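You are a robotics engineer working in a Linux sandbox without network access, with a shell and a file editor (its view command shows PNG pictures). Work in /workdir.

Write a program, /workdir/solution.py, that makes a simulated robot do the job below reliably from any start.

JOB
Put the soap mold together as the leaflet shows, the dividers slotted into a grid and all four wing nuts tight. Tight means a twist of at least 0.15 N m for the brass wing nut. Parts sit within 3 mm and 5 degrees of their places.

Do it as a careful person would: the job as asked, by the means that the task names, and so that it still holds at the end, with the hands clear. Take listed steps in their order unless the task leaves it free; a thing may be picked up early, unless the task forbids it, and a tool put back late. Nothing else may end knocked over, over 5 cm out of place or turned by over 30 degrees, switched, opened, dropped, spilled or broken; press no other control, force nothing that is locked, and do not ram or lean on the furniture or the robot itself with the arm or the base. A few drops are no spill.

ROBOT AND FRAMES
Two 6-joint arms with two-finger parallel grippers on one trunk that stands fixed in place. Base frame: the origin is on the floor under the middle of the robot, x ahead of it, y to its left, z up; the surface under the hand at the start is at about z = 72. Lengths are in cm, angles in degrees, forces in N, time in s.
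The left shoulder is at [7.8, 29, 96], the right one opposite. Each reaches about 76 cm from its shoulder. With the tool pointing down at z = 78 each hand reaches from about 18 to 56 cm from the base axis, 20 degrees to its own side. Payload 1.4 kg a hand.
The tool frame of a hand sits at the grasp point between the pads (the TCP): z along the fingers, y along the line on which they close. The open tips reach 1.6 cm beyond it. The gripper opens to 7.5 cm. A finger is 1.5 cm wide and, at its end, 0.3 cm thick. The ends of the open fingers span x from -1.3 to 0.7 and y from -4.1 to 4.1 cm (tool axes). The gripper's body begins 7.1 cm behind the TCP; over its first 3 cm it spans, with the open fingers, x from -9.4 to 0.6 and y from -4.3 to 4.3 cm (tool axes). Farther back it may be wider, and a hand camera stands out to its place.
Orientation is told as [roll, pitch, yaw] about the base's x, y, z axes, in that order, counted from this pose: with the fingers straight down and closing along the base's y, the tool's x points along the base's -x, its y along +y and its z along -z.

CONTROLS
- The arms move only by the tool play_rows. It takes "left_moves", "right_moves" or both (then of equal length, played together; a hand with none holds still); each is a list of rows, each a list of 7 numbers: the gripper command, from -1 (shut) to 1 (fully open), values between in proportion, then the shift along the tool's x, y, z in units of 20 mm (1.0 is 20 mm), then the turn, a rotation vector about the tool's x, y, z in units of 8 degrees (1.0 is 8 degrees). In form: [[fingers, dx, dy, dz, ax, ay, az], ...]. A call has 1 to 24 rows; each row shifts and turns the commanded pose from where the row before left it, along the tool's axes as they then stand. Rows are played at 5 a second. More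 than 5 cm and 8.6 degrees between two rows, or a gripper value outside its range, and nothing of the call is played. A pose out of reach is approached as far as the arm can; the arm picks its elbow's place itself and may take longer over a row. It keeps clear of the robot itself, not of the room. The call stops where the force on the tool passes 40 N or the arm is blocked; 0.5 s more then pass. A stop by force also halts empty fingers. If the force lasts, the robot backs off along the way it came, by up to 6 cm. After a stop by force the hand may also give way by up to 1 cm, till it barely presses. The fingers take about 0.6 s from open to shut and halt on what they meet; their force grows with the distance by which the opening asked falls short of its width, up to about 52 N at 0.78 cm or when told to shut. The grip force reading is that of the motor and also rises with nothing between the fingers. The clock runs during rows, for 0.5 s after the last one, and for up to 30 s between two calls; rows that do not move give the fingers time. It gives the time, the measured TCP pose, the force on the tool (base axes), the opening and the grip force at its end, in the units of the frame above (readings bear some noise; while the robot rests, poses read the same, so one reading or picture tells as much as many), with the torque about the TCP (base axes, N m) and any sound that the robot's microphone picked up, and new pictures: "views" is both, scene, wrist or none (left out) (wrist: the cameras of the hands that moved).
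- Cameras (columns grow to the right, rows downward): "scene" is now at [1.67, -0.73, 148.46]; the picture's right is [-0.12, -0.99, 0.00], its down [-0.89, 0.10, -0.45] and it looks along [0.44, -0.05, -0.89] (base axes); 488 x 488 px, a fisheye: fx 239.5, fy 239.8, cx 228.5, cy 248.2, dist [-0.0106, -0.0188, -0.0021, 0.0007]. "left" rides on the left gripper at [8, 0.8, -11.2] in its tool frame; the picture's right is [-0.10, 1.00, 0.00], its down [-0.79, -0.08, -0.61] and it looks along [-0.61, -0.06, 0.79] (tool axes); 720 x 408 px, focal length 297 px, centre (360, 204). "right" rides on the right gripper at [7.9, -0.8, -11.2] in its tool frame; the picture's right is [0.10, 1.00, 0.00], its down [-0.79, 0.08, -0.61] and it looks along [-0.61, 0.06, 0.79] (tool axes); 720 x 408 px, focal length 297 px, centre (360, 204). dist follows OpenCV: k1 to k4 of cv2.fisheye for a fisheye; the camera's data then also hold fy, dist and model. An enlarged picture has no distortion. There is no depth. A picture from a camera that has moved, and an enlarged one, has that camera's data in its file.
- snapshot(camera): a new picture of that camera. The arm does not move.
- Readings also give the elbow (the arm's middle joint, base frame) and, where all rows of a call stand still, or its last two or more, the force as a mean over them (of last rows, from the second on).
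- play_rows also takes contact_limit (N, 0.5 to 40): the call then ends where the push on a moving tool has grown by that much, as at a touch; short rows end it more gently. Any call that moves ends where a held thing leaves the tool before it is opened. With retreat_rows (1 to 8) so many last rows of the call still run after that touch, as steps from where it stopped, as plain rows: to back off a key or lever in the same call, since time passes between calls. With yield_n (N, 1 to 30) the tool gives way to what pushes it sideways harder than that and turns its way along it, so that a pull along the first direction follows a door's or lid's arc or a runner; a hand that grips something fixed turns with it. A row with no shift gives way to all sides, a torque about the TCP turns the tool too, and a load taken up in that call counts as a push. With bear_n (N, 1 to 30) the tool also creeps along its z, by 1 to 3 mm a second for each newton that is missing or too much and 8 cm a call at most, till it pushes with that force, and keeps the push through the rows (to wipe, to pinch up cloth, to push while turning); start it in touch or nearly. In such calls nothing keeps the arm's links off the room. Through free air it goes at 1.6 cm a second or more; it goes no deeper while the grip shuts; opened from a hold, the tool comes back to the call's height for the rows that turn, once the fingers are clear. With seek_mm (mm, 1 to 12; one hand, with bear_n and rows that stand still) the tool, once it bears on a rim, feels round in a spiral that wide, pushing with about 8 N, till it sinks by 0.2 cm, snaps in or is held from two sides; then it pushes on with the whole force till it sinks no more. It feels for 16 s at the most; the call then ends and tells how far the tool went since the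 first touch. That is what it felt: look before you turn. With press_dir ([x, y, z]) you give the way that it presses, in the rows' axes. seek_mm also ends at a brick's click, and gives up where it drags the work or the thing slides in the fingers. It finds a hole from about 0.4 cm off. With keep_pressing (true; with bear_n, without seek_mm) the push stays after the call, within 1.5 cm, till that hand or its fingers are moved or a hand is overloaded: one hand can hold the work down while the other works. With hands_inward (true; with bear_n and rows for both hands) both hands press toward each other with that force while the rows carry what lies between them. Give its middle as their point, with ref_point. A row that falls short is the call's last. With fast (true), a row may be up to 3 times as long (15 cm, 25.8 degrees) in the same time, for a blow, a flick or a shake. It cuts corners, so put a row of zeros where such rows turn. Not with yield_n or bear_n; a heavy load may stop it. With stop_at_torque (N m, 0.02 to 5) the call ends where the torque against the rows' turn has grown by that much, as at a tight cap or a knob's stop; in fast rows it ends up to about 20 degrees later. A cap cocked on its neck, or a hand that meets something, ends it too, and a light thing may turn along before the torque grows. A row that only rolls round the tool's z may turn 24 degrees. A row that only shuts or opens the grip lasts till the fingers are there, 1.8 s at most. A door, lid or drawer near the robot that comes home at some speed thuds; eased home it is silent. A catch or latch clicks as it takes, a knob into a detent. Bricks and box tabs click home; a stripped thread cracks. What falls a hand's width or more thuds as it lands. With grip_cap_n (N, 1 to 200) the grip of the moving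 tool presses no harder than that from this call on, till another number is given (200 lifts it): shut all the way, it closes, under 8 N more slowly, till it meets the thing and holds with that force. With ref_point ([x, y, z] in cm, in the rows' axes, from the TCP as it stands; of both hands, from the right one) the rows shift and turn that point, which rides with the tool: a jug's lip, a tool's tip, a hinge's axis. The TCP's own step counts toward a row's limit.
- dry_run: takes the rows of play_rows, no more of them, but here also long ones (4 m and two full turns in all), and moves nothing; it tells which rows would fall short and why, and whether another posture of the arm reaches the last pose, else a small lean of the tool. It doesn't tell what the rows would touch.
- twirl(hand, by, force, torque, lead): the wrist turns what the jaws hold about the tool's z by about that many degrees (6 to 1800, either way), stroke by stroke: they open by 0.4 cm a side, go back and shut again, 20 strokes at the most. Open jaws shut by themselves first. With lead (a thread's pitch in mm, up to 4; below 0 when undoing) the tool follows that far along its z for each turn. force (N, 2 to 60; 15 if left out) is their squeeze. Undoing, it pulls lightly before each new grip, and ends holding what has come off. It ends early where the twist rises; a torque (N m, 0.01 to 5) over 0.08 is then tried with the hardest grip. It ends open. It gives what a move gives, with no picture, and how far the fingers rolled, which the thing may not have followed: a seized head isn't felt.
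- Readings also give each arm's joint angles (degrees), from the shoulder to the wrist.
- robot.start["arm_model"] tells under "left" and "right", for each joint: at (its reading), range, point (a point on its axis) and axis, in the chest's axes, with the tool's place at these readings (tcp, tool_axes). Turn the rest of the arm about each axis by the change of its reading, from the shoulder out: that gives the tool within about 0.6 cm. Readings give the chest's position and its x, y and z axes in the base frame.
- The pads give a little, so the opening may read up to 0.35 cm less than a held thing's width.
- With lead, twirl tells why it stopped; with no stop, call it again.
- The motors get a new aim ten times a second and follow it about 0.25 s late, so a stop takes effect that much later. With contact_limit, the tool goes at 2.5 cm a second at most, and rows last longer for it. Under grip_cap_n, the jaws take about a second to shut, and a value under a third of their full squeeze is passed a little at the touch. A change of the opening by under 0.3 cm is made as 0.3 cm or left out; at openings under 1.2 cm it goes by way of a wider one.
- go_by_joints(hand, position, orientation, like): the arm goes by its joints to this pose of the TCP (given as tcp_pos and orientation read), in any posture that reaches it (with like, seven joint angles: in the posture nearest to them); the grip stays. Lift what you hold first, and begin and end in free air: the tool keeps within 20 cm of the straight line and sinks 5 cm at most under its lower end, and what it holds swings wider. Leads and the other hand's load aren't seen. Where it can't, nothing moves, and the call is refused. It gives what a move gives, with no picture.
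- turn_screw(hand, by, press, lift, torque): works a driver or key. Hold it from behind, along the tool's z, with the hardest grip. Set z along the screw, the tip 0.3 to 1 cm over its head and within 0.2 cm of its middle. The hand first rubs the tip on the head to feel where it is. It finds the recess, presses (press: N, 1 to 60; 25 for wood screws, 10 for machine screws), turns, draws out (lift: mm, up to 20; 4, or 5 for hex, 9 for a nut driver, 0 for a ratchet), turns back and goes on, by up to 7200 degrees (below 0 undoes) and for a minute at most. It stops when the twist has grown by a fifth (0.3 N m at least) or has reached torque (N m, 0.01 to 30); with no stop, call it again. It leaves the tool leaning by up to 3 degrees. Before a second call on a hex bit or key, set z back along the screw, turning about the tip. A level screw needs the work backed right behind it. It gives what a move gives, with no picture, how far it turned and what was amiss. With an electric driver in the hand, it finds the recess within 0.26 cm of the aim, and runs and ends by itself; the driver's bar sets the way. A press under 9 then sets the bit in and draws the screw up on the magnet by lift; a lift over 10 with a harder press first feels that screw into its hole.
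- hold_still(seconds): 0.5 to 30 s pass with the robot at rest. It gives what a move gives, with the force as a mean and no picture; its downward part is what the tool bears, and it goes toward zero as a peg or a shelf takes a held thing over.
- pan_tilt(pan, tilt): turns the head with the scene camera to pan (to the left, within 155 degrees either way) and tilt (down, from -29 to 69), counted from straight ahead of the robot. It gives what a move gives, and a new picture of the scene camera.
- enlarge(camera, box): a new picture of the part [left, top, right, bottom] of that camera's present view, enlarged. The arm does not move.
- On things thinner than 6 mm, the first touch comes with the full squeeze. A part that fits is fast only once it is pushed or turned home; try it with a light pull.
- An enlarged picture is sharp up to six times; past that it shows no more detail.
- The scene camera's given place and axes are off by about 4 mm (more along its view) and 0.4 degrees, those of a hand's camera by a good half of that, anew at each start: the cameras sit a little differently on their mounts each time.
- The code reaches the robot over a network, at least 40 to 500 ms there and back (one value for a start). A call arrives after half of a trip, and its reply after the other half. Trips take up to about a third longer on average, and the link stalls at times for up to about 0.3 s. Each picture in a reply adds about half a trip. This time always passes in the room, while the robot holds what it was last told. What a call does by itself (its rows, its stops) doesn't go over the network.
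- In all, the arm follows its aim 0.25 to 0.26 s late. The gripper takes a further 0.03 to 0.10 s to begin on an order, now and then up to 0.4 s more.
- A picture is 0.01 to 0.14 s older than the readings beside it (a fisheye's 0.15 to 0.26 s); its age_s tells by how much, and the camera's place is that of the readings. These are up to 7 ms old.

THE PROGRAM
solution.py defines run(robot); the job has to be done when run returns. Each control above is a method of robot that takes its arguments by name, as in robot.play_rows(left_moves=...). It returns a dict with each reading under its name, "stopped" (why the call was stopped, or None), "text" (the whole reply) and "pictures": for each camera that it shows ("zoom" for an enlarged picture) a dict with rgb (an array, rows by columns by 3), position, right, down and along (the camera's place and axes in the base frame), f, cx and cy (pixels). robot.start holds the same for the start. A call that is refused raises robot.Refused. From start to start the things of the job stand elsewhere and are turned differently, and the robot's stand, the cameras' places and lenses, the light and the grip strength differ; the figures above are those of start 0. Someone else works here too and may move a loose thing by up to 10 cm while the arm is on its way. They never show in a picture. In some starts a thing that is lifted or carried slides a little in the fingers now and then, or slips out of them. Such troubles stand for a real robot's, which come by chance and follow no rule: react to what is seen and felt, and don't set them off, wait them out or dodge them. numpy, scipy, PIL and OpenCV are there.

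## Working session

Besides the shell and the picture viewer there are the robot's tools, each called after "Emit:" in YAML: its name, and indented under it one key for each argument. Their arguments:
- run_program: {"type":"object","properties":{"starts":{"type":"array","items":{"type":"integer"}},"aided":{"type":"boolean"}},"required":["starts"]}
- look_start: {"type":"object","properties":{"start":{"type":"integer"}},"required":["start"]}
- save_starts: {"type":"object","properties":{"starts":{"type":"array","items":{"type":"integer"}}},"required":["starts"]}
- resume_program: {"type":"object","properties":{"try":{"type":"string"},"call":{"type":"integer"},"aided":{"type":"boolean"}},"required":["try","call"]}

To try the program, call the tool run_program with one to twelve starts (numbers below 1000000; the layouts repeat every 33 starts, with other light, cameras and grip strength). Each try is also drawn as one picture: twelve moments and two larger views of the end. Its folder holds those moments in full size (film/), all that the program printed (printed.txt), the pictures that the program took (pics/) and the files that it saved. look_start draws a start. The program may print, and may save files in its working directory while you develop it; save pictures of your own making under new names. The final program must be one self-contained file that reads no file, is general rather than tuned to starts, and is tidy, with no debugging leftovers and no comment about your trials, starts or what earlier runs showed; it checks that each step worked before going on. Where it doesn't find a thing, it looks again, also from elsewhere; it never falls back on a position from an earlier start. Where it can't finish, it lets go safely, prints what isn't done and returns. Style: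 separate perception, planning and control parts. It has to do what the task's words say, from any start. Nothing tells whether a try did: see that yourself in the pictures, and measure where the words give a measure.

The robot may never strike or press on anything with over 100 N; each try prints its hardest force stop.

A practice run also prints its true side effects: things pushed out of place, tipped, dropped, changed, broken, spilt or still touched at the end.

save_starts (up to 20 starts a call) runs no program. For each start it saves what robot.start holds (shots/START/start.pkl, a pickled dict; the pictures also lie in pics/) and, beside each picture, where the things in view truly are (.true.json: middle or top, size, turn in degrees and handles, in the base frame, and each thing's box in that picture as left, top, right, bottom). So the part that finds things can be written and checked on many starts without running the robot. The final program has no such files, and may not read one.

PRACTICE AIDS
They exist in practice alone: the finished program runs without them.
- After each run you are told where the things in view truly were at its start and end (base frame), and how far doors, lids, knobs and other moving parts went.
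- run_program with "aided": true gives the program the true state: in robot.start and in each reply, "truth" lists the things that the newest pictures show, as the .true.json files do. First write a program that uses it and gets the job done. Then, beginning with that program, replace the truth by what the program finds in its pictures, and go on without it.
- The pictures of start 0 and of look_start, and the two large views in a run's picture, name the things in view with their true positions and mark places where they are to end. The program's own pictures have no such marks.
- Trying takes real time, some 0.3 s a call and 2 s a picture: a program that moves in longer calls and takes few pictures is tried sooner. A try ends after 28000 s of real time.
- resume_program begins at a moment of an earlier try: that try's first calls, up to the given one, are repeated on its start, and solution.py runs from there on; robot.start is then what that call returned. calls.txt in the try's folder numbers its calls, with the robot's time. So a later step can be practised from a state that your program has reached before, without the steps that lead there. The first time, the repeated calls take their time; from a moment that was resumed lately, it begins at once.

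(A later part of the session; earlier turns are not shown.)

Emit:
run_program:
  starts: [20,21,22,23,24,25,26,27,28,29,30,31]
  aided: false

```text
start 20: the program ran to its end; ended at 2042 s after 998 calls; force stops 0; side effects: none; picture: runs/046_start20/film.png
truly, at the start (base frame, cm): long mold wall middle [53.0, 18.0, 74.5], turned 0.0 degrees; short mold wall middle [65.4, -43.2, 74.5], turned -5.0 degrees; dark clamp bar middle [37.1, -50.6, 72.6], turned -155.0 degrees; long mold wall middle [53.8, 23.8, 74.5], turned 5.0 degrees; short mold wall middle [69.3, -32.6, 74.5], turned -164.0 degrees; dark clamp bar middle [49.5, 41.7, 72.6], turned -2.0 degrees; long white divider middle [51.5, 34.2, 75.0], turned 1.0 degrees; long white divider middle [51.6, 30.0, 75.0], turned 1.0 degrees; short green divider middle [45.9, -22.0, 75.0], turned -6.0 degrees; short green divider middle [45.5, -26.2, 75.0], turned -6.0 degrees; short green divider middle [45.0, -30.3, 75.0], turned -6.0 degrees; short green divider middle [44.6, -34.5, 75.0], turned -6.0 degrees; brass wing nut middle [35.1, 18.5, 72.7], turned -154.0 degrees; brass wing nut middle [32.1, -20.4, 72.7], turned -115.0 degrees; brass wing nut middle [38.2, 7.8, 72.7], turned -39.0 degrees; brass wing nut middle [37.6, -15.3, 72.7], turned 161.0 degrees
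truly, at the end (base frame, cm): long mold wall middle [43.1, -1.4, 76.9], turned -93.0 degrees; dark clamp bar middle [34.2, -12.3, 80.0], turned 177.0 degrees; long mold wall middle [26.5, -0.5, 76.9], turned 87.0 degrees; short mold wall middle [34.2, -12.3, 76.9], turned 177.0 degrees; dark clamp bar middle [35.3, 10.3, 80.0], turned -3.0 degrees; long white divider middle [37.3, -1.0, 76.6], turned -93.0 degrees; long white divider middle [32.4, -0.8, 76.6], turned -93.0 degrees; short green divider middle [35.2, 5.6, 76.6], turned -2.0 degrees; short green divider middle [34.9, 1.3, 76.6], turned -2.0 degrees; short green divider middle [34.7, -3.1, 76.6], turned -2.0 degrees; short green divider middle [34.5, -7.4, 76.6], turned -2.0 degrees; brass wing nut middle [42.8, -12.7, 81.5], turned 80.0 degrees; brass wing nut middle [25.7, -11.8, 81.5], turned -75.0 degrees; brass wing nut middle [26.8, 10.7, 81.5], turned 21.0 degrees; brass wing nut middle [43.9, 9.9, 81.5], turned -146.0 degrees; turner motor middle [43.0, 74.5, 75.8], turned -90.0 degrees
Setback at 331 s: the short wall has slipped out of the fingers.
Setback at 992 s: the fingers did not close well on the nut in the mold.
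Setback at 1003 s: the fingers did not close well on the nut in the mold.
The mold is together and all four wing nuts are tight.

start 21: the program ran to its end; ended at 1791 s after 951 calls; force stops 0; side effects: none; picture: runs/046_start21/film.png
truly, at the start (base frame, cm): long mold wall middle [48.1, 22.6, 74.5], turned 3.0 degrees; short mold wall middle [28.0, -27.7, 74.5], turned 171.0 degrees; dark clamp bar middle [60.7, -44.1, 72.6], turned -73.0 degrees; long mold wall middle [55.9, 28.7, 74.5], turned 3.0 degrees; short mold wall middle [64.2, -27.5, 74.5], turned -16.0 degrees; dark clamp bar middle [57.0, 54.0, 72.6], turned -5.0 degrees; long white divider middle [51.3, 42.6, 75.0], turned 11.0 degrees; long white divider middle [52.2, 38.5, 75.0], turned 11.0 degrees; short green divider middle [47.0, -17.7, 75.0], turned 0.0 degrees; short green divider middle [47.0, -21.9, 75.0], turned 0.0 degrees; short green divider middle [47.0, -26.1, 75.0], turned 0.0 degrees; short green divider middle [47.0, -30.3, 75.0], turned 0.0 degrees; brass wing nut middle [33.3, 6.4, 72.7], turned 145.0 degrees; brass wing nut middle [35.2, -8.3, 72.7], turned 39.0 degrees; brass wing nut middle [39.3, 16.4, 72.7], turned 133.0 degrees; brass wing nut middle [38.0, 4.1, 72.7], turned -88.0 degrees
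truly, at the end (base frame, cm): long mold wall middle [44.9, 1.7, 76.9], turned -90.0 degrees; short mold wall middle [36.8, -9.7, 76.9], turned -180.0 degrees; dark clamp bar middle [36.7, -9.8, 80.0], turned 0.0 degrees; long mold wall middle [28.3, 1.5, 76.9], turned 90.0 degrees; dark clamp bar middle [36.4, 12.8, 80.0], turned 0.0 degrees; long white divider middle [34.2, 1.6, 76.6], turned -90.0 degrees; long white divider middle [39.1, 1.7, 76.6], turned -90.0 degrees; short green divider middle [36.5, 8.1, 76.6], turned 1.0 degrees; short green divider middle [36.7, -0.6, 76.6], turned 1.0 degrees; short green divider middle [36.7, -4.9, 76.6], turned 1.0 degrees; short green divider middle [36.6, 3.7, 76.6], turned 1.0 degrees; brass wing nut middle [45.3, -9.7, 81.5], turned -95.0 degrees; brass wing nut middle [27.9, 12.8, 81.5], turned 21.0 degrees; brass wing nut middle [28.1, -9.8, 81.5], turned 107.0 degrees; brass wing nut middle [45.1, 12.9, 81.5], turned 36.0 degrees; turner motor middle [43.0, 79.5, 75.8], turned -90.0 degrees
Setback at 876 s: the fingers did not close well on the nut in the mold.
Setback at 885 s: the fingers did not close well on the nut in the mold.
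The mold is together and all four wing nuts are tight.

start 22: the program ran to its end; ended at 2037 s after 1111 calls; force stops 0; side effects: none; picture: runs/046_start22/film.png
truly, at the start (base frame, cm): long mold wall middle [54.4, 18.9, 74.5], turned 2.0 degrees; short mold wall middle [66.0, -28.0, 74.5], turned -95.0 degrees; dark clamp bar middle [51.7, -49.5, 72.6], turned -166.0 degrees; long mold wall middle [52.0, 23.8, 74.5], turned 1.0 degrees; short mold wall middle [65.4, -42.1, 74.5], turned -172.0 degrees; dark clamp bar middle [63.0, 48.3, 72.6], turned 167.0 degrees; long white divider middle [51.7, 35.5, 75.0], turned 8.0 degrees; long white divider middle [52.2, 31.3, 75.0], turned 8.0 degrees; short green divider middle [50.0, -23.6, 75.0], turned -10.0 degrees; short green divider middle [49.3, -27.8, 75.0], turned -10.0 degrees; short green divider middle [48.5, -31.9, 75.0], turned -10.0 degrees; short green divider middle [47.8, -36.0, 75.0], turned -10.0 degrees; brass wing nut middle [40.1, 6.2, 72.7], turned 43.0 degrees; brass wing nut middle [29.8, -0.3, 72.7], turned 109.0 degrees; brass wing nut middle [37.2, -25.4, 72.7], turned 6.0 degrees; brass wing nut middle [61.2, -28.4, 72.7], turned 59.0 degrees
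truly, at the end (base frame, cm): long mold wall middle [44.7, 1.0, 76.9], turned -91.0 degrees; short mold wall middle [36.4, 12.4, 76.9], turned 0.0 degrees; dark clamp bar middle [36.2, -10.3, 80.0], turned 179.0 degrees; long mold wall middle [28.0, 1.2, 76.9], turned 89.0 degrees; short mold wall middle [36.3, -10.2, 76.9], turned 180.0 degrees; dark clamp bar middle [36.5, 12.4, 80.0], turned 179.0 degrees; long white divider middle [38.9, 1.1, 76.6], turned -90.0 degrees; long white divider middle [33.9, 1.1, 76.6], turned -90.0 degrees; short green divider middle [36.4, 7.6, 76.6], turned 0.0 degrees; short green divider middle [36.4, 3.2, 76.6], turned 0.0 degrees; short green divider middle [36.4, -1.1, 76.6], turned 0.0 degrees; short green divider middle [36.3, -5.4, 76.6], turned 0.0 degrees; brass wing nut middle [27.7, -10.1, 81.5], turned 84.0 degrees; brass wing nut middle [45.1, 12.3, 81.5], turned -132.0 degrees; turner motor middle [43.0, 74.5, 75.8], turned -90.0 degrees; brown setting egg middle [42.7, 83.0, 75.8], turned -90.0 degrees
Setback at 1353 s: the nut does not go into its seat.
Setback at 1994 s: the fingers did not close well on the nut in the mold.
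The mold is together and all four wing nuts are tight.

start 23: the program ran to its end; ended at 1839 s after 939 calls; force stops 0; side effects: none; picture: runs/046_start23/film.png
truly, at the start (base frame, cm): long mold wall middle [39.4, 18.1, 74.5], turned 7.0 degrees; short mold wall middle [28.0, -20.6, 74.5], turned -112.0 degrees; dark clamp bar middle [49.3, -51.9, 72.6], turned -26.0 degrees; long mold wall middle [58.7, 24.3, 74.5], turned 0.0 degrees; short mold wall middle [79.0, -35.6, 74.5], turned -68.0 degrees; dark clamp bar middle [64.5, 43.7, 72.6], turned 174.0 degrees; long white divider middle [54.8, 34.2, 75.0], turned 0.0 degrees; long white divider middle [54.8, 30.0, 75.0], turned 0.0 degrees; short green divider middle [47.3, -28.0, 75.0], turned 9.0 degrees; short green divider middle [47.9, -32.2, 75.0], turned 9.0 degrees; short green divider middle [48.6, -36.3, 75.0], turned 9.0 degrees; short green divider middle [49.2, -40.5, 75.0], turned 9.0 degrees; brass wing nut middle [39.9, 9.2, 72.7], turned 156.0 degrees; brass wing nut middle [37.6, -11.9, 72.7], turned 44.0 degrees; brass wing nut middle [47.5, -21.2, 72.7], turned -169.0 degrees; wide divider holder middle [48.3, -34.2, 73.0], turned -81.0 degrees
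truly, at the end (base frame, cm): long mold wall middle [28.5, -0.6, 76.9], turned 88.0 degrees; short mold wall middle [36.5, -12.1, 76.9], turned 179.0 degrees; dark clamp bar middle [36.6, -12.1, 80.0], turned -1.0 degrees; long mold wall middle [45.1, -1.0, 76.9], turned -91.0 degrees; short mold wall middle [37.1, 10.5, 76.9], turned -1.0 degrees; dark clamp bar middle [37.1, 10.4, 80.0], turned 178.0 degrees; long white divider middle [39.3, -0.8, 76.6], turned -91.0 degrees; long white divider middle [34.4, -0.7, 76.6], turned -91.0 degrees; short green divider middle [36.9, 1.4, 76.6], turned -1.0 degrees; short green divider middle [37.0, 5.8, 76.6], turned -1.0 degrees; short green divider middle [36.8, -3.0, 76.6], turned -1.0 degrees; short green divider middle [36.7, -7.3, 76.6], turned -1.0 degrees; brass wing nut middle [45.8, 10.2, 81.5], turned -144.0 degrees; brass wing nut middle [28.0, -11.9, 81.5], turned -83.0 degrees; turner motor middle [43.0, 74.5, 75.8], turned -90.0 degrees; brown setting egg middle [42.7, 83.0, 75.8], turned -90.0 degrees
Setback at 147 s: the nut is not where it was.
Setback at 1492 s: the nut did not come to sit well in the fingers.
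The mold is together and all four wing nuts are tight.

start 24: the program ran to its end; ended at 1986 s after 949 calls; force stops 0; side effects: none; picture: runs/046_start24/film.png
truly, at the start (base frame, cm): long mold wall middle [56.7, 18.0, 74.5], turned 3.0 degrees; short mold wall middle [50.9, -40.1, 74.5], turned -178.0 degrees; dark clamp bar middle [48.5, -52.4, 72.6], turned 127.0 degrees; long mold wall middle [54.9, 23.8, 74.5], turned -4.0 degrees; short mold wall middle [58.4, -26.5, 74.5], turned -86.0 degrees; dark clamp bar middle [52.0, 45.6, 72.6], turned -16.0 degrees; long white divider middle [52.7, 36.1, 75.0], turned -3.0 degrees; long white divider middle [52.5, 31.9, 75.0], turned -3.0 degrees; short green divider middle [43.1, -21.7, 75.0], turned -3.0 degrees; short green divider middle [42.9, -25.9, 75.0], turned -3.0 degrees; short green divider middle [42.7, -30.1, 75.0], turned -3.0 degrees; short green divider middle [42.5, -34.3, 75.0], turned -3.0 degrees; brass wing nut middle [36.4, 22.9, 72.7], turned 56.0 degrees; brass wing nut middle [37.5, -1.8, 72.7], turned -30.0 degrees; brass wing nut middle [29.3, -0.3, 72.7], turned -157.0 degrees; brass wing nut middle [39.7, 10.6, 72.7], turned 62.0 degrees
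truly, at the end (base frame, cm): long mold wall middle [28.9, -0.7, 76.9], turned 89.0 degrees; short mold wall middle [37.0, -12.2, 76.9], turned 179.0 degrees; dark clamp bar middle [37.0, -12.2, 80.0], turned 179.0 degrees; long mold wall middle [45.6, -1.0, 76.9], turned -91.0 degrees; dark clamp bar middle [37.4, 10.4, 80.0], turned -1.0 degrees; long white divider middle [39.6, -0.9, 76.6], turned -91.0 degrees; long white divider middle [34.7, -0.9, 76.6], turned -91.0 degrees; short green divider middle [37.3, 5.5, 76.6], turned 0.0 degrees; short green divider middle [37.2, 1.2, 76.6], turned 0.0 degrees; short green divider middle [37.1, -3.1, 76.6], turned 0.0 degrees; short green divider middle [37.1, -7.4, 76.6], turned 0.0 degrees; brass wing nut middle [46.0, 10.4, 81.5], turned -148.0 degrees; brass wing nut middle [45.7, -12.2, 81.5], turned -72.0 degrees; brass wing nut middle [28.8, 10.6, 81.5], turned 36.0 degrees; turner motor middle [43.0, 74.5, 75.8], turned -90.0 degrees; brown setting egg middle [42.7, 83.0, 75.8], turned -90.0 degrees
Setback at 1168 s: the left arm was stopped: a pose was out of reach.
The mold is together and all four wing nuts are tight.

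start 25: the program ran to its end; ended at 1887 s after 968 calls; force stops 0; side effects: none; picture: runs/046_start25/film.png
truly, at the start (base frame, cm): long mold wall middle [53.0, 23.0, 74.5], turned 0.0 degrees; short mold wall middle [60.1, -21.6, 74.5], turned -87.0 degrees; dark clamp bar middle [47.9, -44.8, 72.6], turned 91.0 degrees; long mold wall middle [62.5, 28.5, 74.5], turned -178.0 degrees; short mold wall middle [71.0, -26.4, 74.5], turned 21.0 degrees; dark clamp bar middle [41.6, 50.2, 72.6], turned 180.0 degrees; long white divider middle [57.6, 39.7, 75.0], turned 8.0 degrees; long white divider middle [58.2, 35.6, 75.0], turned 8.0 degrees; short green divider middle [49.1, -18.0, 75.0], turned 0.0 degrees; short green divider middle [49.1, -22.2, 75.0], turned 0.0 degrees; short green divider middle [49.1, -26.4, 75.0], turned 0.0 degrees; short green divider middle [49.1, -30.6, 75.0], turned 0.0 degrees; brass wing nut middle [32.1, 0.2, 72.7], turned -56.0 degrees; brass wing nut middle [34.7, 20.5, 72.7], turned 24.0 degrees; brass wing nut middle [38.6, 2.7, 72.7], turned -149.0 degrees; wide divider holder middle [49.1, -24.3, 73.0], turned -90.0 degrees
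truly, at the end (base frame, cm): long mold wall middle [43.3, 0.4, 76.9], turned -89.0 degrees; short mold wall middle [34.6, 11.5, 76.9], turned 1.0 degrees; dark clamp bar middle [35.3, -11.1, 80.0], turned -178.0 degrees; long mold wall middle [26.6, 0.0, 76.9], turned 92.0 degrees; short mold wall middle [35.3, -11.1, 76.9], turned -179.0 degrees; dark clamp bar middle [34.7, 11.4, 80.0], turned -179.0 degrees; long white divider middle [37.4, 0.2, 76.6], turned -88.0 degrees; long white divider middle [32.5, 0.0, 76.6], turned -88.0 degrees; short green divider middle [34.9, 2.3, 76.6], turned 2.0 degrees; short green divider middle [34.7, 6.5, 76.6], turned 2.0 degrees; short green divider middle [35.0, -2.1, 76.6], turned 2.0 degrees; short green divider middle [35.1, -6.4, 76.6], turned 2.0 degrees; brass wing nut middle [26.7, -11.3, 81.5], turned 101.0 degrees; brass wing nut middle [43.3, 11.7, 81.5], turned 59.0 degrees; turner motor middle [43.0, 79.5, 75.8], turned -90.0 degrees
Setback at 558 s: the green divider is not where it was.
The mold is together and all four wing nuts are tight.

start 26: the program ran to its end; ended at 239 s after 119 calls; force stops 0; side effects: none; picture: runs/046_start26/film.png
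truly, at the start (base frame, cm): long mold wall middle [55.4, 7.4, 74.5], turned 5.0 degrees; short mold wall middle [69.0, -61.0, 74.5], turned 143.0 degrees; dark clamp bar middle [59.8, -43.9, 72.6], turned 92.0 degrees; long mold wall middle [63.0, 14.0, 74.5], turned -1.0 degrees; short mold wall middle [68.9, -17.0, 74.5], turned 92.0 degrees; dark clamp bar middle [45.8, 32.4, 72.6], turned -168.0 degrees; long white divider middle [50.8, 24.9, 75.0], turned 3.0 degrees; long white divider middle [51.0, 20.7, 75.0], turned 3.0 degrees; short green divider middle [42.0, -34.0, 75.0], turned 3.0 degrees; short green divider middle [42.2, -38.2, 75.0], turned 3.0 degrees; short green divider middle [42.4, -42.4, 75.0], turned 3.0 degrees; short green divider middle [42.6, -46.6, 75.0], turned 3.0 degrees; brass wing nut middle [29.4, -13.5, 72.7], turned -23.0 degrees; brass wing nut middle [30.0, -20.6, 72.7], turned -20.0 degrees; brass wing nut middle [39.5, -28.1, 72.7], turned -37.0 degrees; brass wing nut middle [37.4, -7.9, 72.7], turned -28.0 degrees
truly, at the end (base frame, cm): long mold wall middle [55.4, 7.4, 74.5], turned 5.0 degrees; short mold wall middle [69.0, -61.0, 74.5], turned 143.0 degrees; dark clamp bar middle [59.8, -43.9, 72.6], turned 92.0 degrees; long mold wall middle [63.0, 14.0, 74.5], turned -1.0 degrees; short mold wall middle [68.9, -17.0, 74.5], turned 92.0 degrees; dark clamp bar middle [45.8, 32.4, 72.6], turned -168.0 degrees; long white divider middle [50.8, 24.9, 75.0], turned 3.0 degrees; long white divider middle [51.0, 20.7, 75.0], turned 3.0 degrees; short green divider middle [42.0, -34.0, 75.0], turned 3.0 degrees; short green divider middle [42.2, -38.2, 75.0], turned 3.0 degrees; short green divider middle [42.4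, -42.4, 75.0], turned 3.0 degrees; short green divider middle [42.6, -46.6, 75.0], turned 3.0 degrees; brass wing nut middle [30.4, -43.2, 73.0], turned 179.0 degrees; brass wing nut middle [24.6, -46.1, 73.0], turned -155.0 degrees; brass wing nut middle [57.2, 44.7, 73.0], turned 62.0 degrees; wide divider holder middle [42.3, -40.3, 73.0], turned -87.0 degrees
Setback at 70 s: the nut is not where it was.
Setback at 226 s: the right arm was stopped: a pose was out of reach.
Setback at 228 s: the right arm was stopped: a pose was out of reach.
Setback at 231 s: the right arm was stopped: a pose was out of reach.
Setback at 232 s: the right arm was stopped: a pose was out of reach.
Setback at 233 s: the right arm was stopped: a pose was out of reach.
Setback at 234 s: the right arm was stopped: a pose was out of reach.
Setback at 234 s: the right arm was stopped: a pose was out of reach.
Setback at 235 s: the right arm was stopped: a pose was out of reach.
Setback at 236 s: the right arm was stopped: a pose was out of reach.
Setback at 237 s: the right arm was stopped: a pose was out of reach.
Setback at 238 s: the right arm was stopped: a pose was out of reach.
Setback at 239 s: the right arm was stopped: a pose was out of reach.
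While letting go: the right arm was stopped: a pose was out of reach
Not done, because the right arm was stopped: a pose was out of reach. Still to fit: 2 x long wall, 2 x short wall, 2 x white divider, 4 x green divider, 2 x bar, 4 x nut; nuts not tight: 4.

start 27: the program ran to its end; ended at 1807 s after 973 calls; force stops 0; side effects: none; picture: runs/046_start27/film.png
truly, at the start (base frame, cm): long mold wall middle [47.5, 11.9, 74.5], turned -2.0 degrees; short mold wall middle [64.7, -30.1, 74.5], turned 4.0 degrees; dark clamp bar middle [60.1, -46.4, 72.6], turned 8.0 degrees; long mold wall middle [50.5, 19.8, 74.5], turned 0.0 degrees; short mold wall middle [58.9, -55.9, 74.5], turned 167.0 degrees; dark clamp bar middle [32.0, 37.3, 72.6], turned 13.0 degrees; long white divider middle [54.0, 31.0, 75.0], turned -2.0 degrees; long white divider middle [53.9, 26.8, 75.0], turned -2.0 degrees; short green divider middle [47.0, -27.4, 75.0], turned 0.0 degrees; short green divider middle [47.0, -31.6, 75.0], turned 0.0 degrees; short green divider middle [47.0, -35.8, 75.0], turned 0.0 degrees; short green divider middle [47.1, -40.0, 75.0], turned 0.0 degrees; brass wing nut middle [28.4, -17.1, 72.7], turned 84.0 degrees; brass wing nut middle [34.8, -2.1, 72.7], turned 76.0 degrees; brass wing nut middle [32.0, -11.6, 72.7], turned -57.0 degrees; brass wing nut middle [38.1, -20.9, 72.7], turned -143.0 degrees
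truly, at the end (base frame, cm): long mold wall middle [27.6, -5.5, 76.9], turned 88.0 degrees; short mold wall middle [36.3, 5.5, 76.9], turned -2.0 degrees; dark clamp bar middle [35.6, -17.1, 80.0], turned -2.0 degrees; long mold wall middle [44.3, -6.1, 76.9], turned -92.0 degrees; short mold wall middle [35.5, -17.1, 76.9], turned 178.0 degrees; dark clamp bar middle [36.4, 5.5, 80.0], turned -2.0 degrees; long white divider middle [38.4, -6.0, 76.6], turned -92.0 degrees; long white divider middle [33.4, -5.8, 76.6], turned -92.0 degrees; short green divider middle [35.9, -3.7, 76.6], turned -2.0 degrees; short green divider middle [35.8, -8.1, 76.6], turned -2.0 degrees; short green divider middle [35.7, -12.4, 76.6], turned -2.0 degrees; short green divider middle [36.1, 0.6, 76.6], turned -2.0 degrees; brass wing nut middle [45.0, 5.2, 81.5], turned 36.0 degrees; brass wing nut middle [27.0, -16.7, 81.5], turned -98.0 degrees; turner motor middle [43.0, 69.5, 75.8], turned -90.0 degrees; brown setting egg middle [42.7, 78.0, 75.8], turned -90.0 degrees
The mold is together and all four wing nuts are tight.

start 28: the program ran to its end; ended at 2318 s after 1035 calls; force stops 0; side effects: none; picture: runs/046_start28/film.png
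truly, at the start (base frame, cm): long mold wall middle [40.6, 22.4, 74.5], turned 173.0 degrees; short mold wall middle [56.4, -23.3, 74.5], turned 92.0 degrees; dark clamp bar middle [69.0, -32.4, 72.6], turned -40.0 degrees; long mold wall middle [51.6, 29.4, 74.5], turned -1.0 degrees; short mold wall middle [36.7, -39.5, 74.5], turned 175.0 degrees; dark clamp bar middle [68.0, 47.1, 72.6], turned 131.0 degrees; long white divider middle [47.5, 38.7, 75.0], turned -2.0 degrees; long white divider middle [47.4, 34.5, 75.0], turned -2.0 degrees; short green divider middle [45.3, -15.9, 75.0], turned 7.0 degrees; short green divider middle [45.8, -20.1, 75.0], turned 7.0 degrees; short green divider middle [46.3, -24.3, 75.0], turned 7.0 degrees; short green divider middle [46.8, -28.4, 75.0], turned 7.0 degrees; brass wing nut middle [32.2, -2.6, 72.7], turned 103.0 degrees; brass wing nut middle [37.9, -3.2, 72.7], turned 125.0 degrees; brass wing nut middle [32.1, -16.9, 72.7], turned -130.0 degrees; brass wing nut middle [39.3, 4.7, 72.7], turned -164.0 degrees
truly, at the end (base frame, cm): long mold wall middle [27.9, 1.7, 76.9], turned 92.0 degrees; dark clamp bar middle [36.5, -9.5, 80.0], turned 2.0 degrees; long mold wall middle [44.6, 2.2, 76.9], turned -88.0 degrees; short mold wall middle [36.6, -9.4, 76.9], turned -178.0 degrees; dark clamp bar middle [35.9, 13.2, 80.0], turned -179.0 degrees; long white divider middle [38.8, 2.0, 76.6], turned -88.0 degrees; long white divider middle [33.9, 1.8, 76.6], turned -88.0 degrees; short green divider middle [36.2, 4.0, 76.6], turned 2.0 degrees; short green divider middle [36.2, 8.4, 76.6], turned 2.0 degrees; short green divider middle [36.4, -0.3, 76.6], turned 2.0 degrees; short green divider middle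 [36.5, -4.5, 76.6], turned 2.0 degrees; brass wing nut middle [44.5, 13.4, 81.5], turned -142.0 degrees; brass wing nut middle [28.0, -9.7, 81.5], turned -83.0 degrees; turner motor middle [43.0, 79.5, 75.8], turned -90.0 degrees; narrow divider holder middle [47.5, 36.7, 73.0], turned -92.0 degrees
Setback at 1446 s: the fingers did not close well on the nut in the mold.
Setback at 1796 s: the nut did not come to sit well in the fingers.
Setback at 1820 s: the nut did not come to sit well in the fingers.
Setback at 1884 s: the nut did not come to sit well in the fingers.
Setback at 2167 s: the fingers did not close well on the nut in the mold.
Setback at 2261 s: the fingers did not close well on the nut in the mold.
The mold is together and all four wing nuts are tight.

start 29: the program ran to its end; ended at 1883 s after 875 calls; force stops 0; side effects: none; picture: runs/046_start29/film.png
truly, at the start (base frame, cm): long mold wall middle [55.2, 12.6, 74.5], turned -4.0 degrees; short mold wall middle [66.2, -47.4, 74.5], turned -12.0 degrees; dark clamp bar middle [39.1, -59.2, 72.6], turned 93.0 degrees; long mold wall middle [26.1, 1.0, 74.5], turned -54.0 degrees; short mold wall middle [64.8, -35.8, 74.5], turned -102.0 degrees; dark clamp bar middle [51.3, 36.6, 72.6], turned -39.0 degrees; long white divider middle [51.4, 24.8, 75.0], turned 8.0 degrees; long white divider middle [52.0, 20.7, 75.0], turned 8.0 degrees; short green divider middle [45.6, -31.9, 75.0], turned 7.0 degrees; short green divider middle [46.1, -36.1, 75.0], turned 7.0 degrees; short green divider middle [46.6, -40.3, 75.0], turned 7.0 degrees; short green divider middle [47.2, -44.4, 75.0], turned 7.0 degrees; brass wing nut middle [38.4, -14.3, 72.7], turned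 -24.0 degrees; brass wing nut middle [40.5, -25.6, 72.7], turned -113.0 degrees; brass wing nut middle [38.8, 0.3, 72.7], turned 102.0 degrees; brass wing nut middle [32.1, -17.7, 72.7], turned -169.0 degrees
truly, at the end (base frame, cm): long mold wall middle [41.5, -8.7, 76.9], turned -105.0 degrees; short mold wall middle [36.3, 4.5, 76.9], turned -15.0 degrees; dark clamp bar middle [30.4, -17.3, 80.0], turned 165.0 degrees; long mold wall middle [25.4, -4.2, 76.9], turned 75.0 degrees; short mold wall middle [30.4, -17.3, 76.9], turned 165.0 degrees; dark clamp bar middle [36.4, 4.4, 80.0], turned -15.0 degrees; long white divider middle [31.0, -5.8, 76.6], turned -105.0 degrees; long white divider middle [35.7, -7.1, 76.6], turned -105.0 degrees; short green divider middle [33.9, -4.3, 76.6], turned -15.0 degrees; short green divider middle [35.0, -0.1, 76.6], turned -15.0 degrees; short green divider middle [32.8, -8.5, 76.6], turned -15.0 degrees; short green divider middle [31.6, -12.7, 76.6], turned -15.0 degrees; brass wing nut middle [29.7, 38.5, 72.6], turned -160.0 degrees; brass wing nut middle [28.1, 6.8, 81.5], turned -143.0 degrees; turner motor middle [43.0, 64.5, 75.8], turned -90.0 degrees; brown setting egg middle [42.7, 73.0, 75.8], turned -90.0 degrees
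Setback at 223 s: the nut did not come to sit well in the fingers.
Setback at 896 s: the nut is not where it was.
Setback at 1513 s: the fingers did not close well on the nut in the mold.
Setback at 1525 s: the fingers did not close well on the nut in the mold.
Setback at 1537 s: the fingers did not close well on the nut in the mold.
Setback at 1549 s: the fingers did not close well on the nut in the mold.
Setback at 1564 s: the fingers did not close well on the nut in the mold.
Setback at 1577 s: the fingers did not close well on the nut in the mold.
Setback at 1578 s: the right arm was stopped: stopped in row 3 (right hand): the held thing left the tool; the commanded pose is now the measured one.
Setback at 1858 s: no way to take the nut.
Setback at 1862 s: no way to take the nut.
Setback at 1862 s: no way to take the nut.
Setback at 1862 s: no way to take the nut.
Setback at 1862 s: no way to take the nut.
Setback at 1862 s: no way to take the nut.
Setback at 1862 s: no way to take the nut.
Setback at 1862 s: no way to take the nut.
Setback at 1862 s: no way to take the nut.
Setback at 1862 s: no way to take the nut.
Setback at 1862 s: no way to take the nut.
Setback at 1862 s: no way to take the nut.
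Not done, because no way to take the nut. Still to fit: 1 x nut; nuts not tight: 1.

start 30: the program ran to its end; ended at 1764 s after 939 calls; force stops 0; side effects: none; picture: runs/046_start30/film.png
truly, at the start (base frame, cm): long mold wall middle [53.0, 13.0, 74.5], turned 0.0 degrees; short mold wall middle [59.9, -36.4, 74.5], turned -90.0 degrees; dark clamp bar middle [32.2, -51.2, 72.6], turned -164.0 degrees; long mold wall middle [39.7, 18.3, 74.5], turned 173.0 degrees; short mold wall middle [72.0, -40.7, 74.5], turned 156.0 degrees; dark clamp bar middle [56.4, 38.8, 72.6], turned 170.0 degrees; long white divider middle [52.0, 29.1, 75.0], turned 0.0 degrees; long white divider middle [52.0, 24.9, 75.0], turned 0.0 degrees; short green divider middle [47.1, -28.8, 75.0], turned 12.0 degrees; short green divider middle [48.0, -32.9, 75.0], turned 12.0 degrees; short green divider middle [48.9, -37.0, 75.0], turned 12.0 degrees; short green divider middle [49.7, -41.1, 75.0], turned 12.0 degrees; brass wing nut middle [37.5, -13.6, 72.7], turned 136.0 degrees; brass wing nut middle [36.7, -19.9, 72.7], turned -95.0 degrees; brass wing nut middle [30.8, -0.2, 72.7], turned 154.0 degrees; brass wing nut middle [27.6, -29.3, 72.7], turned -16.0 degrees
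truly, at the end (base frame, cm): long mold wall middle [42.9, -4.8, 76.9], turned -93.0 degrees; dark clamp bar middle [34.0, -15.6, 80.0], turned 177.0 degrees; long mold wall middle [26.2, -4.0, 76.9], turned 87.0 degrees; short mold wall middle [34.0, -15.7, 76.9], turned 177.0 degrees; dark clamp bar middle [35.1, 6.9, 80.0], turned 177.0 degrees; long white divider middle [37.0, -4.6, 76.6], turned -93.0 degrees; long white divider middle [32.0, -4.4, 76.6], turned -93.0 degrees; short green divider middle [34.4, -6.6, 76.6], turned -3.0 degrees; short green divider middle [34.8, 2.0, 76.6], turned -2.0 degrees; short green divider middle [34.7, -2.3, 76.6], turned -3.0 degrees; short green divider middle [34.3, -10.9, 76.6], turned -3.0 degrees; brass wing nut middle [42.7, -16.0, 81.5], turned 80.0 degrees; brass wing nut middle [25.5, -15.3, 81.5], turned 103.0 degrees; brass wing nut middle [43.7, 6.5, 81.5], turned -160.0 degrees; turner motor middle [43.0, 69.5, 75.8], turned -90.0 degrees; brown setting egg middle [42.7, 78.0, 75.8], turned -90.0 degrees
Setback at 135 s: the nut is not where it was.
The mold is together and all four wing nuts are tight.

start 31: the program ran to its end; ended at 2022 s after 933 calls; force stops 0; side effects: none; picture: runs/046_start31/film.png
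truly, at the start (base frame, cm): long mold wall middle [53.1, 12.6, 74.5], turned -4.0 degrees; short mold wall middle [57.7, -56.7, 74.5], turned 155.0 degrees; dark clamp bar middle [50.0, -49.5, 72.6], turned 0.0 degrees; long mold wall middle [31.2, 3.4, 74.5], turned 110.0 degrees; short mold wall middle [68.7, -36.5, 74.5], turned 108.0 degrees; dark clamp bar middle [64.4, 39.0, 72.6], turned 173.0 degrees; long white divider middle [44.0, 30.3, 75.0], turned 4.0 degrees; long white divider middle [44.3, 26.2, 75.0], turned 4.0 degrees; short green divider middle [52.4, -31.1, 75.0], turned 15.0 degrees; short green divider middle [53.5, -35.2, 75.0], turned 15.0 degrees; short green divider middle [54.6, -39.2, 75.0], turned 15.0 degrees; short green divider middle [55.6, -43.3, 75.0], turned 15.0 degrees; brass wing nut middle [56.7, 20.8, 72.7], turned -106.0 degrees; brass wing nut middle [43.2, 19.3, 72.7], turned -64.0 degrees; brass wing nut middle [43.6, -25.1, 72.7], turned 175.0 degrees; narrow divider holder middle [44.1, 28.2, 73.0], turned -86.0 degrees
truly, at the end (base frame, cm): long mold wall middle [44.7, -4.0, 76.9], turned -90.0 degrees; short mold wall middle [36.4, -15.4, 76.9], turned -180.0 degrees; dark clamp bar middle [36.3, -15.4, 80.0], turned 0.0 degrees; long mold wall middle [27.9, -4.1, 76.9], turned 90.0 degrees; dark clamp bar middle [36.2, 7.2, 80.0], turned -180.0 degrees; long white divider middle [38.7, -4.1, 76.6], turned -90.0 degrees; long white divider middle [33.8, -4.1, 76.6], turned -90.0 degrees; short green divider middle [36.3, -6.2, 76.6], turned 0.0 degrees; short green divider middle [36.3, -10.6, 76.6], turned 0.0 degrees; short green divider middle [36.2, 2.4, 76.6], turned 0.0 degrees; short green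 divider middle [36.3, -2.0, 76.6], turned 0.0 degrees; brass wing nut middle [44.9, 7.2, 81.5], turned 38.0 degrees; brass wing nut middle [27.7, -15.4, 81.5], turned -97.0 degrees; turner motor middle [43.0, 69.5, 75.8], turned -90.0 degrees; brown setting egg middle [42.7, 78.0, 75.8], turned -90.0 degrees
The mold is together and all four wing nuts are tight.
```

```bash
cd /workdir; ls runs/046_start26 runs/046_start26/pics | head -20; sed -n 98,122p runs/046_start26/calls.txt | tr '\n' ';'; ls runs/046_start26/pics | tail -5
```

```text
runs/046_start26:
calls.txt
film
film.png
pics
printed.txt
solution.py

runs/046_start26/pics:
000_left.json
000_left.png
000_right.json
000_right.png
000_scene.json
000_scene.png
002_scene.json
002_scene.png
003_zoom.json
003_zoom.png
004_zoom.json
98 218.4 s play_rows;99 219.4 s play_rows;100 221.1 s play_rows;101 222.5 s play_rows;102 224.5 s play_rows;103 225.5 s play_rows;104 226.6 s play_rows;105 227.6 s play_rows;106 228.4 s play_rows;107 229.2 s play_rows;108 230.2 s play_rows;109 231.0 s play_rows;110 231.8 s play_rows;111 232.7 s play_rows;112 233.5 s play_rows;113 234.3 s play_rows;114 235.1 s play_rows;115 235.9 s play_rows;116 236.8 s play_rows;117 237.7 s play_rows;118 238.6 s play_rows;119 239.4 s play_rows;109_zoom.png
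115_right.json
115_right.png
116_zoom.json
116_zoom.png
```

View /workdir/runs/046_start26/film.png

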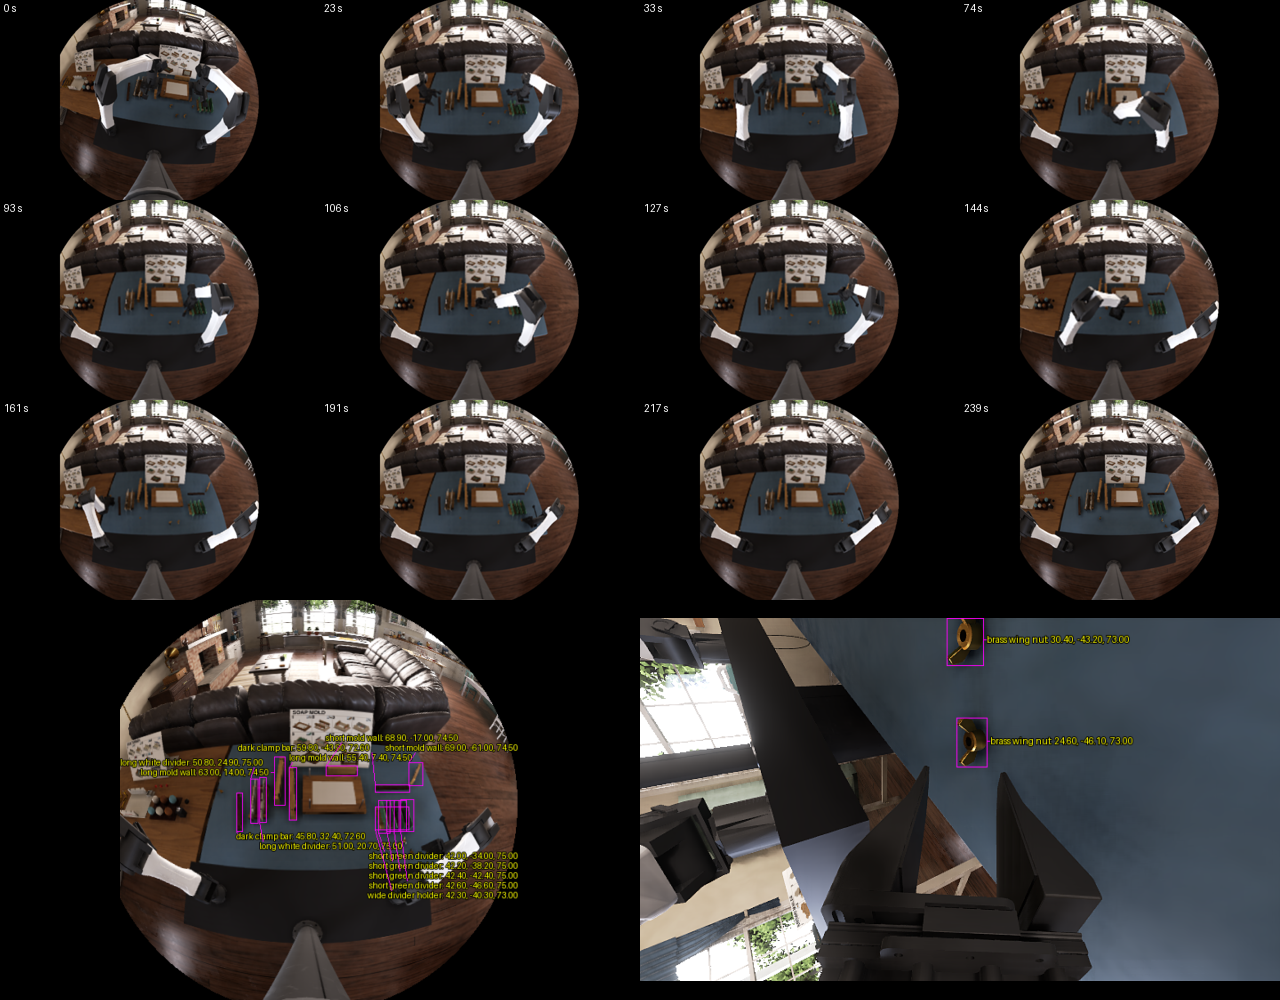

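```bash
cd /workdir; cat > solution.py <<'E'
import numpy as np
def run(robot):
    r=robot.start
    print(r['text'][:420]); print(r['right_joint angles'],r['right_tcp_pos'],r['right_orientation'])
    for name,row in (('zero',[0]*6),('back',[0,0,-.5,0,0,0])):
        r=robot.play_rows(right_moves=[[-0.1]+row])
        print(name,r['text'][:330],r['right_joint angles'],r['right_tcp_pos'])
E
sed -n 1,62p dev/src/d_arm.py; grep -n "def joint_margin" -A32 dev/src/d_arm.py
```

```text
# ======================================================================================
# The arm's kinematics
# ======================================================================================

HANDS = {"left": 1, "right": -1}
SHOULDER = np.array([6.0, 30.0, 96.0])
SHOULDER_LINK, UPPER_ARM, FOREARM = X * 2.0, Z * 26.4, np.array([24.5, 0, 6.0])
WRIST_LINK, HAND_LINK = Z * -7.4, np.array([-4.4, 0, -16.63])
LINKS = (SHOULDER_LINK, UPPER_ARM, FOREARM, WRIST_LINK, 0 * Z, HAND_LINK)
JOINT_AXES = (Z, Y, Y, Y, X, Z)
JOINT_LOW = np.array([-140, -88, -88, -178, -88, -118]) * DEG
JOINT_HIGH = np.array([140, 118, 85, -2, 88, 118]) * DEG
STIFFNESS = np.array([8000, 8000, 8000, 2500, 1000, 1000])      # of the joints, in N cm per radian
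TRUNK = (17.2, 45.0, 87.0)                                      # the hands must stay beyond one of these
WRIST_BAR = (14.5, 45.0, 86.0)                                  # a box that the wrists must keep away from
HAND_OUTLINE = np.array([(x, y * side, z) for side in both(1) for x, y, z in [
    (0, 4.1, 1.6), (0.2, 6.0, -3.5), (-9.9, 5.4, -4.7), (-8.8, 4.8, -10.3), (9.1, 1.3, -11.0), (9.6, 1.5, -13.0)]])


def joints_from_reading(degrees, side):
    """Joint angles as used here: the same senses for both arms, all zero with the tool down."""
    a = np.array(degrees, float)
    return np.array([-side * a[0], a[1], a[3] - 90, a[4] - 90, side * (a[5] - 90), side * a[6]]) * DEG


class Chain:
    """An arm at some joint angles: each joint's place and axis, and the tool's pose."""

    def __init__(self, joints, side):
        place, rotation = SHOULDER * (1, side, 1), np.eye(3)
        self.places, self.axes = np.zeros((6, 3)), np.zeros((6, 3))
        for i, (angle, axis, link) in enumerate(zip(joints, JOINT_AXES, LINKS)):
            self.places[i], self.axes[i] = place, rotation @ axis
            rotation = rotation @ turn(axis * angle)
            place = place + rotation @ link
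        self.tool = frame(place, rotation @ TOOL_DOWN)

    def give(self, direction):
        """How far the tool gives way along a direction, in cm for each newton."""
        return float(((direction @ self.rates()[:3]) ** 2 / STIFFNESS).sum())

    def bend(self, force):
        """By how much the joints are to be led beyond where they stand, for the tool to push with a force."""
        return force @ self.rates()[:3] / STIFFNESS

    def rates(self, point=None):
        """The twist at a point (the TCP if none is given) for each joint's turn, as columns."""
        point = self.tool[:3, 3] if point is None else point
        return np.hstack([np.cross(self.axes, point - self.places), self.axes]).T


def solve_joints(tools, side):
    """The elbow-up joint angles for one tool pose or many; NaN where the arm is too short."""
    rotation = tools[..., :3, :3] @ TOOL_DOWN
    wrist = tools[..., :3, 3] - rotation @ HAND_LINK - SHOULDER * (1, side, 1)
    heading = np.arctan2(wrist[..., 1], wrist[..., 0])
    c, s = np.cos(heading)[..., None], np.sin(heading)[..., None]
    ahead = c * rotation[..., 0, :] + s * rotation[..., 1, :]
    aside = c * rotation[..., 1, :] - s * rotation[..., 0, :]
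    pitch = np.arctan2(ahead[..., 2], rotation[..., 2, 2])
    out = np.hypot(wrist[..., 0], wrist[..., 1]) - WRIST_LINK[2] * np.sin(pitch) - SHOULDER_LINK[0]
    up = wrist[..., 2] - WRIST_LINK[2] * np.cos(pitch)
99:def joint_margin(joints):
100-    """How far the joints are from their nearest limit; negative if out of reach."""
101-    margins = np.minimum(joints - JOINT_LOW, JOINT_HIGH - joints)
102-    margins[..., 2] = np.minimum(margins[..., 2], joints[..., 2] + 62 * DEG)
103-    return np.nan_to_num(margins, nan=-1.0).min(-1)
104-
105-
106-def read_joints(reply, hand):
107-    """The joint angles that agree best with all of a reply's rounded readings."""
108-    side = HANDS[hand]
109-    coarse = joints_from_reading(reply[hand + "_joint angles"], side)
110-    chain = Chain(coarse, side)
111-    tool = frame(reply[hand + "_tcp_pos"], tool_rotation(reply[hand + "_orientation"]))
112-    weights = np.r_[[1 / 0.012] * 3, [1 / (0.1 * DEG)] * 3]
113-    rates = np.vstack([chain.rates() * weights[:, None], np.eye(6) / (0.1 * DEG),
114-                       chain.rates(chain.places[2])[:3] * (np.arange(6) < 2) / 0.012])
115-    misses = np.r_[twist_between(chain.tool, tool) * weights, np.zeros(6),
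116-                   (reply[hand + "_elbow"] - chain.places[2]) / 0.012]
117-    return coarse + np.linalg.lstsq(rates, misses, rcond=None)[0]
118-
119-
120-class ArmModel:
121-    """Where the tool truly is at given joint angles.
122-
123-    The errors are the joints' offsets, a twist of the shoulder and a twist of the hand.
124-    """
125-
126-    SPREAD = np.r_[np.array([1, 1.2, 1.5, 3, 3, 4]) * DEG, [1.5] * 3, [0.8 * DEG] * 3, [0.4] * 3, [0.4 * DEG] * 3]
127-    NOISE = np.r_[[0.08] * 3, [0.2 * DEG] * 3]
128-
129-    def __init__(self, side, errors=np.zeros(18)):
130-        self.side, self.offsets = side, errors[:6]
131-        self.shoulder = twisted(np.eye(4), errors[6:12], SHOULDER * (1, side, 1))
```

Emit:
resume_program:
  try: "046_start26"
  call: 104
  aided: true

```text
start 26: the program ran to its end; ended at 228 s after 2 calls; force stops 0; side effects: none; picture: runs/047_start26/film.png
truly, at the start (base frame, cm): long mold wall middle [55.4, 7.4, 74.5], turned 5.0 degrees; short mold wall middle [69.0, -61.0, 74.5], turned 143.0 degrees; dark clamp bar middle [59.8, -43.9, 72.6], turned 92.0 degrees; long mold wall middle [63.0, 14.0, 74.5], turned -1.0 degrees; short mold wall middle [68.9, -17.0, 74.5], turned 92.0 degrees; dark clamp bar middle [45.8, 32.4, 72.6], turned -168.0 degrees; long white divider middle [50.8, 24.9, 75.0], turned 3.0 degrees; long white divider middle [51.0, 20.7, 75.0], turned 3.0 degrees; short green divider middle [42.0, -34.0, 75.0], turned 3.0 degrees; short green divider middle [42.2, -38.2, 75.0], turned 3.0 degrees; short green divider middle [42.4, -42.4, 75.0], turned 3.0 degrees; short green divider middle [42.6, -46.6, 75.0], turned 3.0 degrees; brass wing nut middle [29.4, -13.5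, 72.7], turned -23.0 degrees; brass wing nut middle [30.0, -20.6, 72.7], turned -20.0 degrees; brass wing nut middle [39.5, -28.1, 72.7], turned -37.0 degrees; brass wing nut middle [37.4, -7.9, 72.7], turned -28.0 degrees
truly, at the end (base frame, cm): long mold wall middle [55.4, 7.4, 74.5], turned 5.0 degrees; short mold wall middle [69.0, -61.0, 74.5], turned 143.0 degrees; dark clamp bar middle [59.8, -43.9, 72.6], turned 92.0 degrees; long mold wall middle [63.0, 14.0, 74.5], turned -1.0 degrees; short mold wall middle [68.9, -17.0, 74.5], turned 92.0 degrees; dark clamp bar middle [45.8, 32.4, 72.6], turned -168.0 degrees; long white divider middle [50.8, 24.9, 75.0], turned 3.0 degrees; long white divider middle [51.0, 20.7, 75.0], turned 3.0 degrees; short green divider middle [42.0, -34.0, 75.0], turned 3.0 degrees; short green divider middle [42.2, -38.2, 75.0], turned 3.0 degrees; short green divider middle [42.4, -42.4, 75.0], turned 3.0 degrees; short green divider middle [42.6, -46.6, 75.0], turned 3.0 degrees; brass wing nut middle [30.4, -43.2, 73.0], turned 179.0 degrees; brass wing nut middle [24.6, -46.1, 73.0], turned -155.0 degrees; brass wing nut middle [33.6, 11.7, 73.0], turned 158.0 degrees; brass wing nut middle [57.2, 44.7, 73.0], turned 62.0 degrees
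time: 226.6
left_tcp_pos: [13.86, 55.9, 97.13]
left_orientation: [-0.1, -0.8, 60.0]
left_ft_force: [0.6, 1.5, -0.9]
left_mean force: [0.21, 1.29, -0.54]
left_ft_torque: [0.0, -0.06, -0.05]
left_grip_width: 2.81
left_gripper_force: 0.1
left_joint angles: [-71.5, 8.4, 0.0, 97.4, 73.5, 89.7, -11.5]
left_elbow: [7.89, 35.49, 122.09]
right_tcp_pos: [24.83, -49.66, 75.49]
right_orientation: [-56.8, 0.4, -169.6]
right_ft_fo
[-63.6, 66.7, 0.0, 81.5, 87.4, 76.5, 98.6] [24.83, -49.66, 75.49] [-56.8, 0.4, -169.6]
zero time: 227.6
left_tcp_pos: [13.86, 55.9, 97.13]
left_orientation: [-0.1, -0.8, 60.0]
left_ft_force: [1.0, 0.6, 0.5]
left_mean force: [0.59, 0.67, -0.51]
left_ft_torque: [-0.01, -0.02, -0.03]
left_grip_width: 2.81
left_gripper_force: 0.0
left_joint angles: [-71.5, 8.4, 0.0, 97.4, 73.5, 89.7, -11.5]
left_elbow: [7.89, 35.49, 122.09 [-63.7, 66.3, 0.0, 81.5, 87.4, 76.6, 98.7] [24.84, -49.82, 75.65]
back time: 228.4
left_tcp_pos: [13.86, 55.91, 97.13]
left_orientation: [-0.1, -0.8, 60.0]
left_ft_force: [0.4, 1.5, -1.3]
left_ft_torque: [0.02, 0.01, -0.05]
left_grip_width: 2.81
left_gripper_force: 0.0
left_joint angles: [-71.5, 8.4, 0.0, 97.4, 73.5, 89.7, -11.5]
left_elbow: [7.89, 35.49, 122.09]
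right_tcp_pos: [24.86, -49.81, 75.6 [-63.7, 66.3, 0.0, 81.5, 87.5, 76.5, 98.6] [24.86, -49.81, 75.69]
```

```bash
cd /workdir; python3 - <<'E'
import pickle,glob,re
for d in sorted(glob.glob('runs/04[024]_*')):
    L=pickle.load(open(d+'/log.pkl','rb'));last=-9;n=0
    for i,(name,kw,r,_) in enumerate(L):
        t=r.get('text','')
        if 'out of reach' in t:
            if i-last>3:
                h='left' if 'left_moves' in kw else 'right'
                m=[l for l in t.split('\n') if 'reach' in l][0]
                print(d[5:],i,h,r[h+'_joint angles'],[round(v) for v in r[h+'_tcp_pos']],m[:150] if n==0 else '');n+=1
            last=i
E
```

```text
042_start77 228 right [-10.7, 65.0, 0.0, 30.7, 88.0, 91.1, -4.0] [50, -39, 87] right hand out of reach, approached as far as the arm can: row 3 (row 3: joint 4 at its end (1 is at the shoulder); short by 0.8 cm and 0.0 degrees)
042_start79 197 right [-9.4, 61.9, 0.0, 31.2, 88.0, 90.5, -3.3] [51, -38, 89] right hand out of reach, approached as far as the arm can: row 3 (row 3: joint 4 at its end (1 is at the shoulder); short by 1.2 cm and 0.0 degrees)
```

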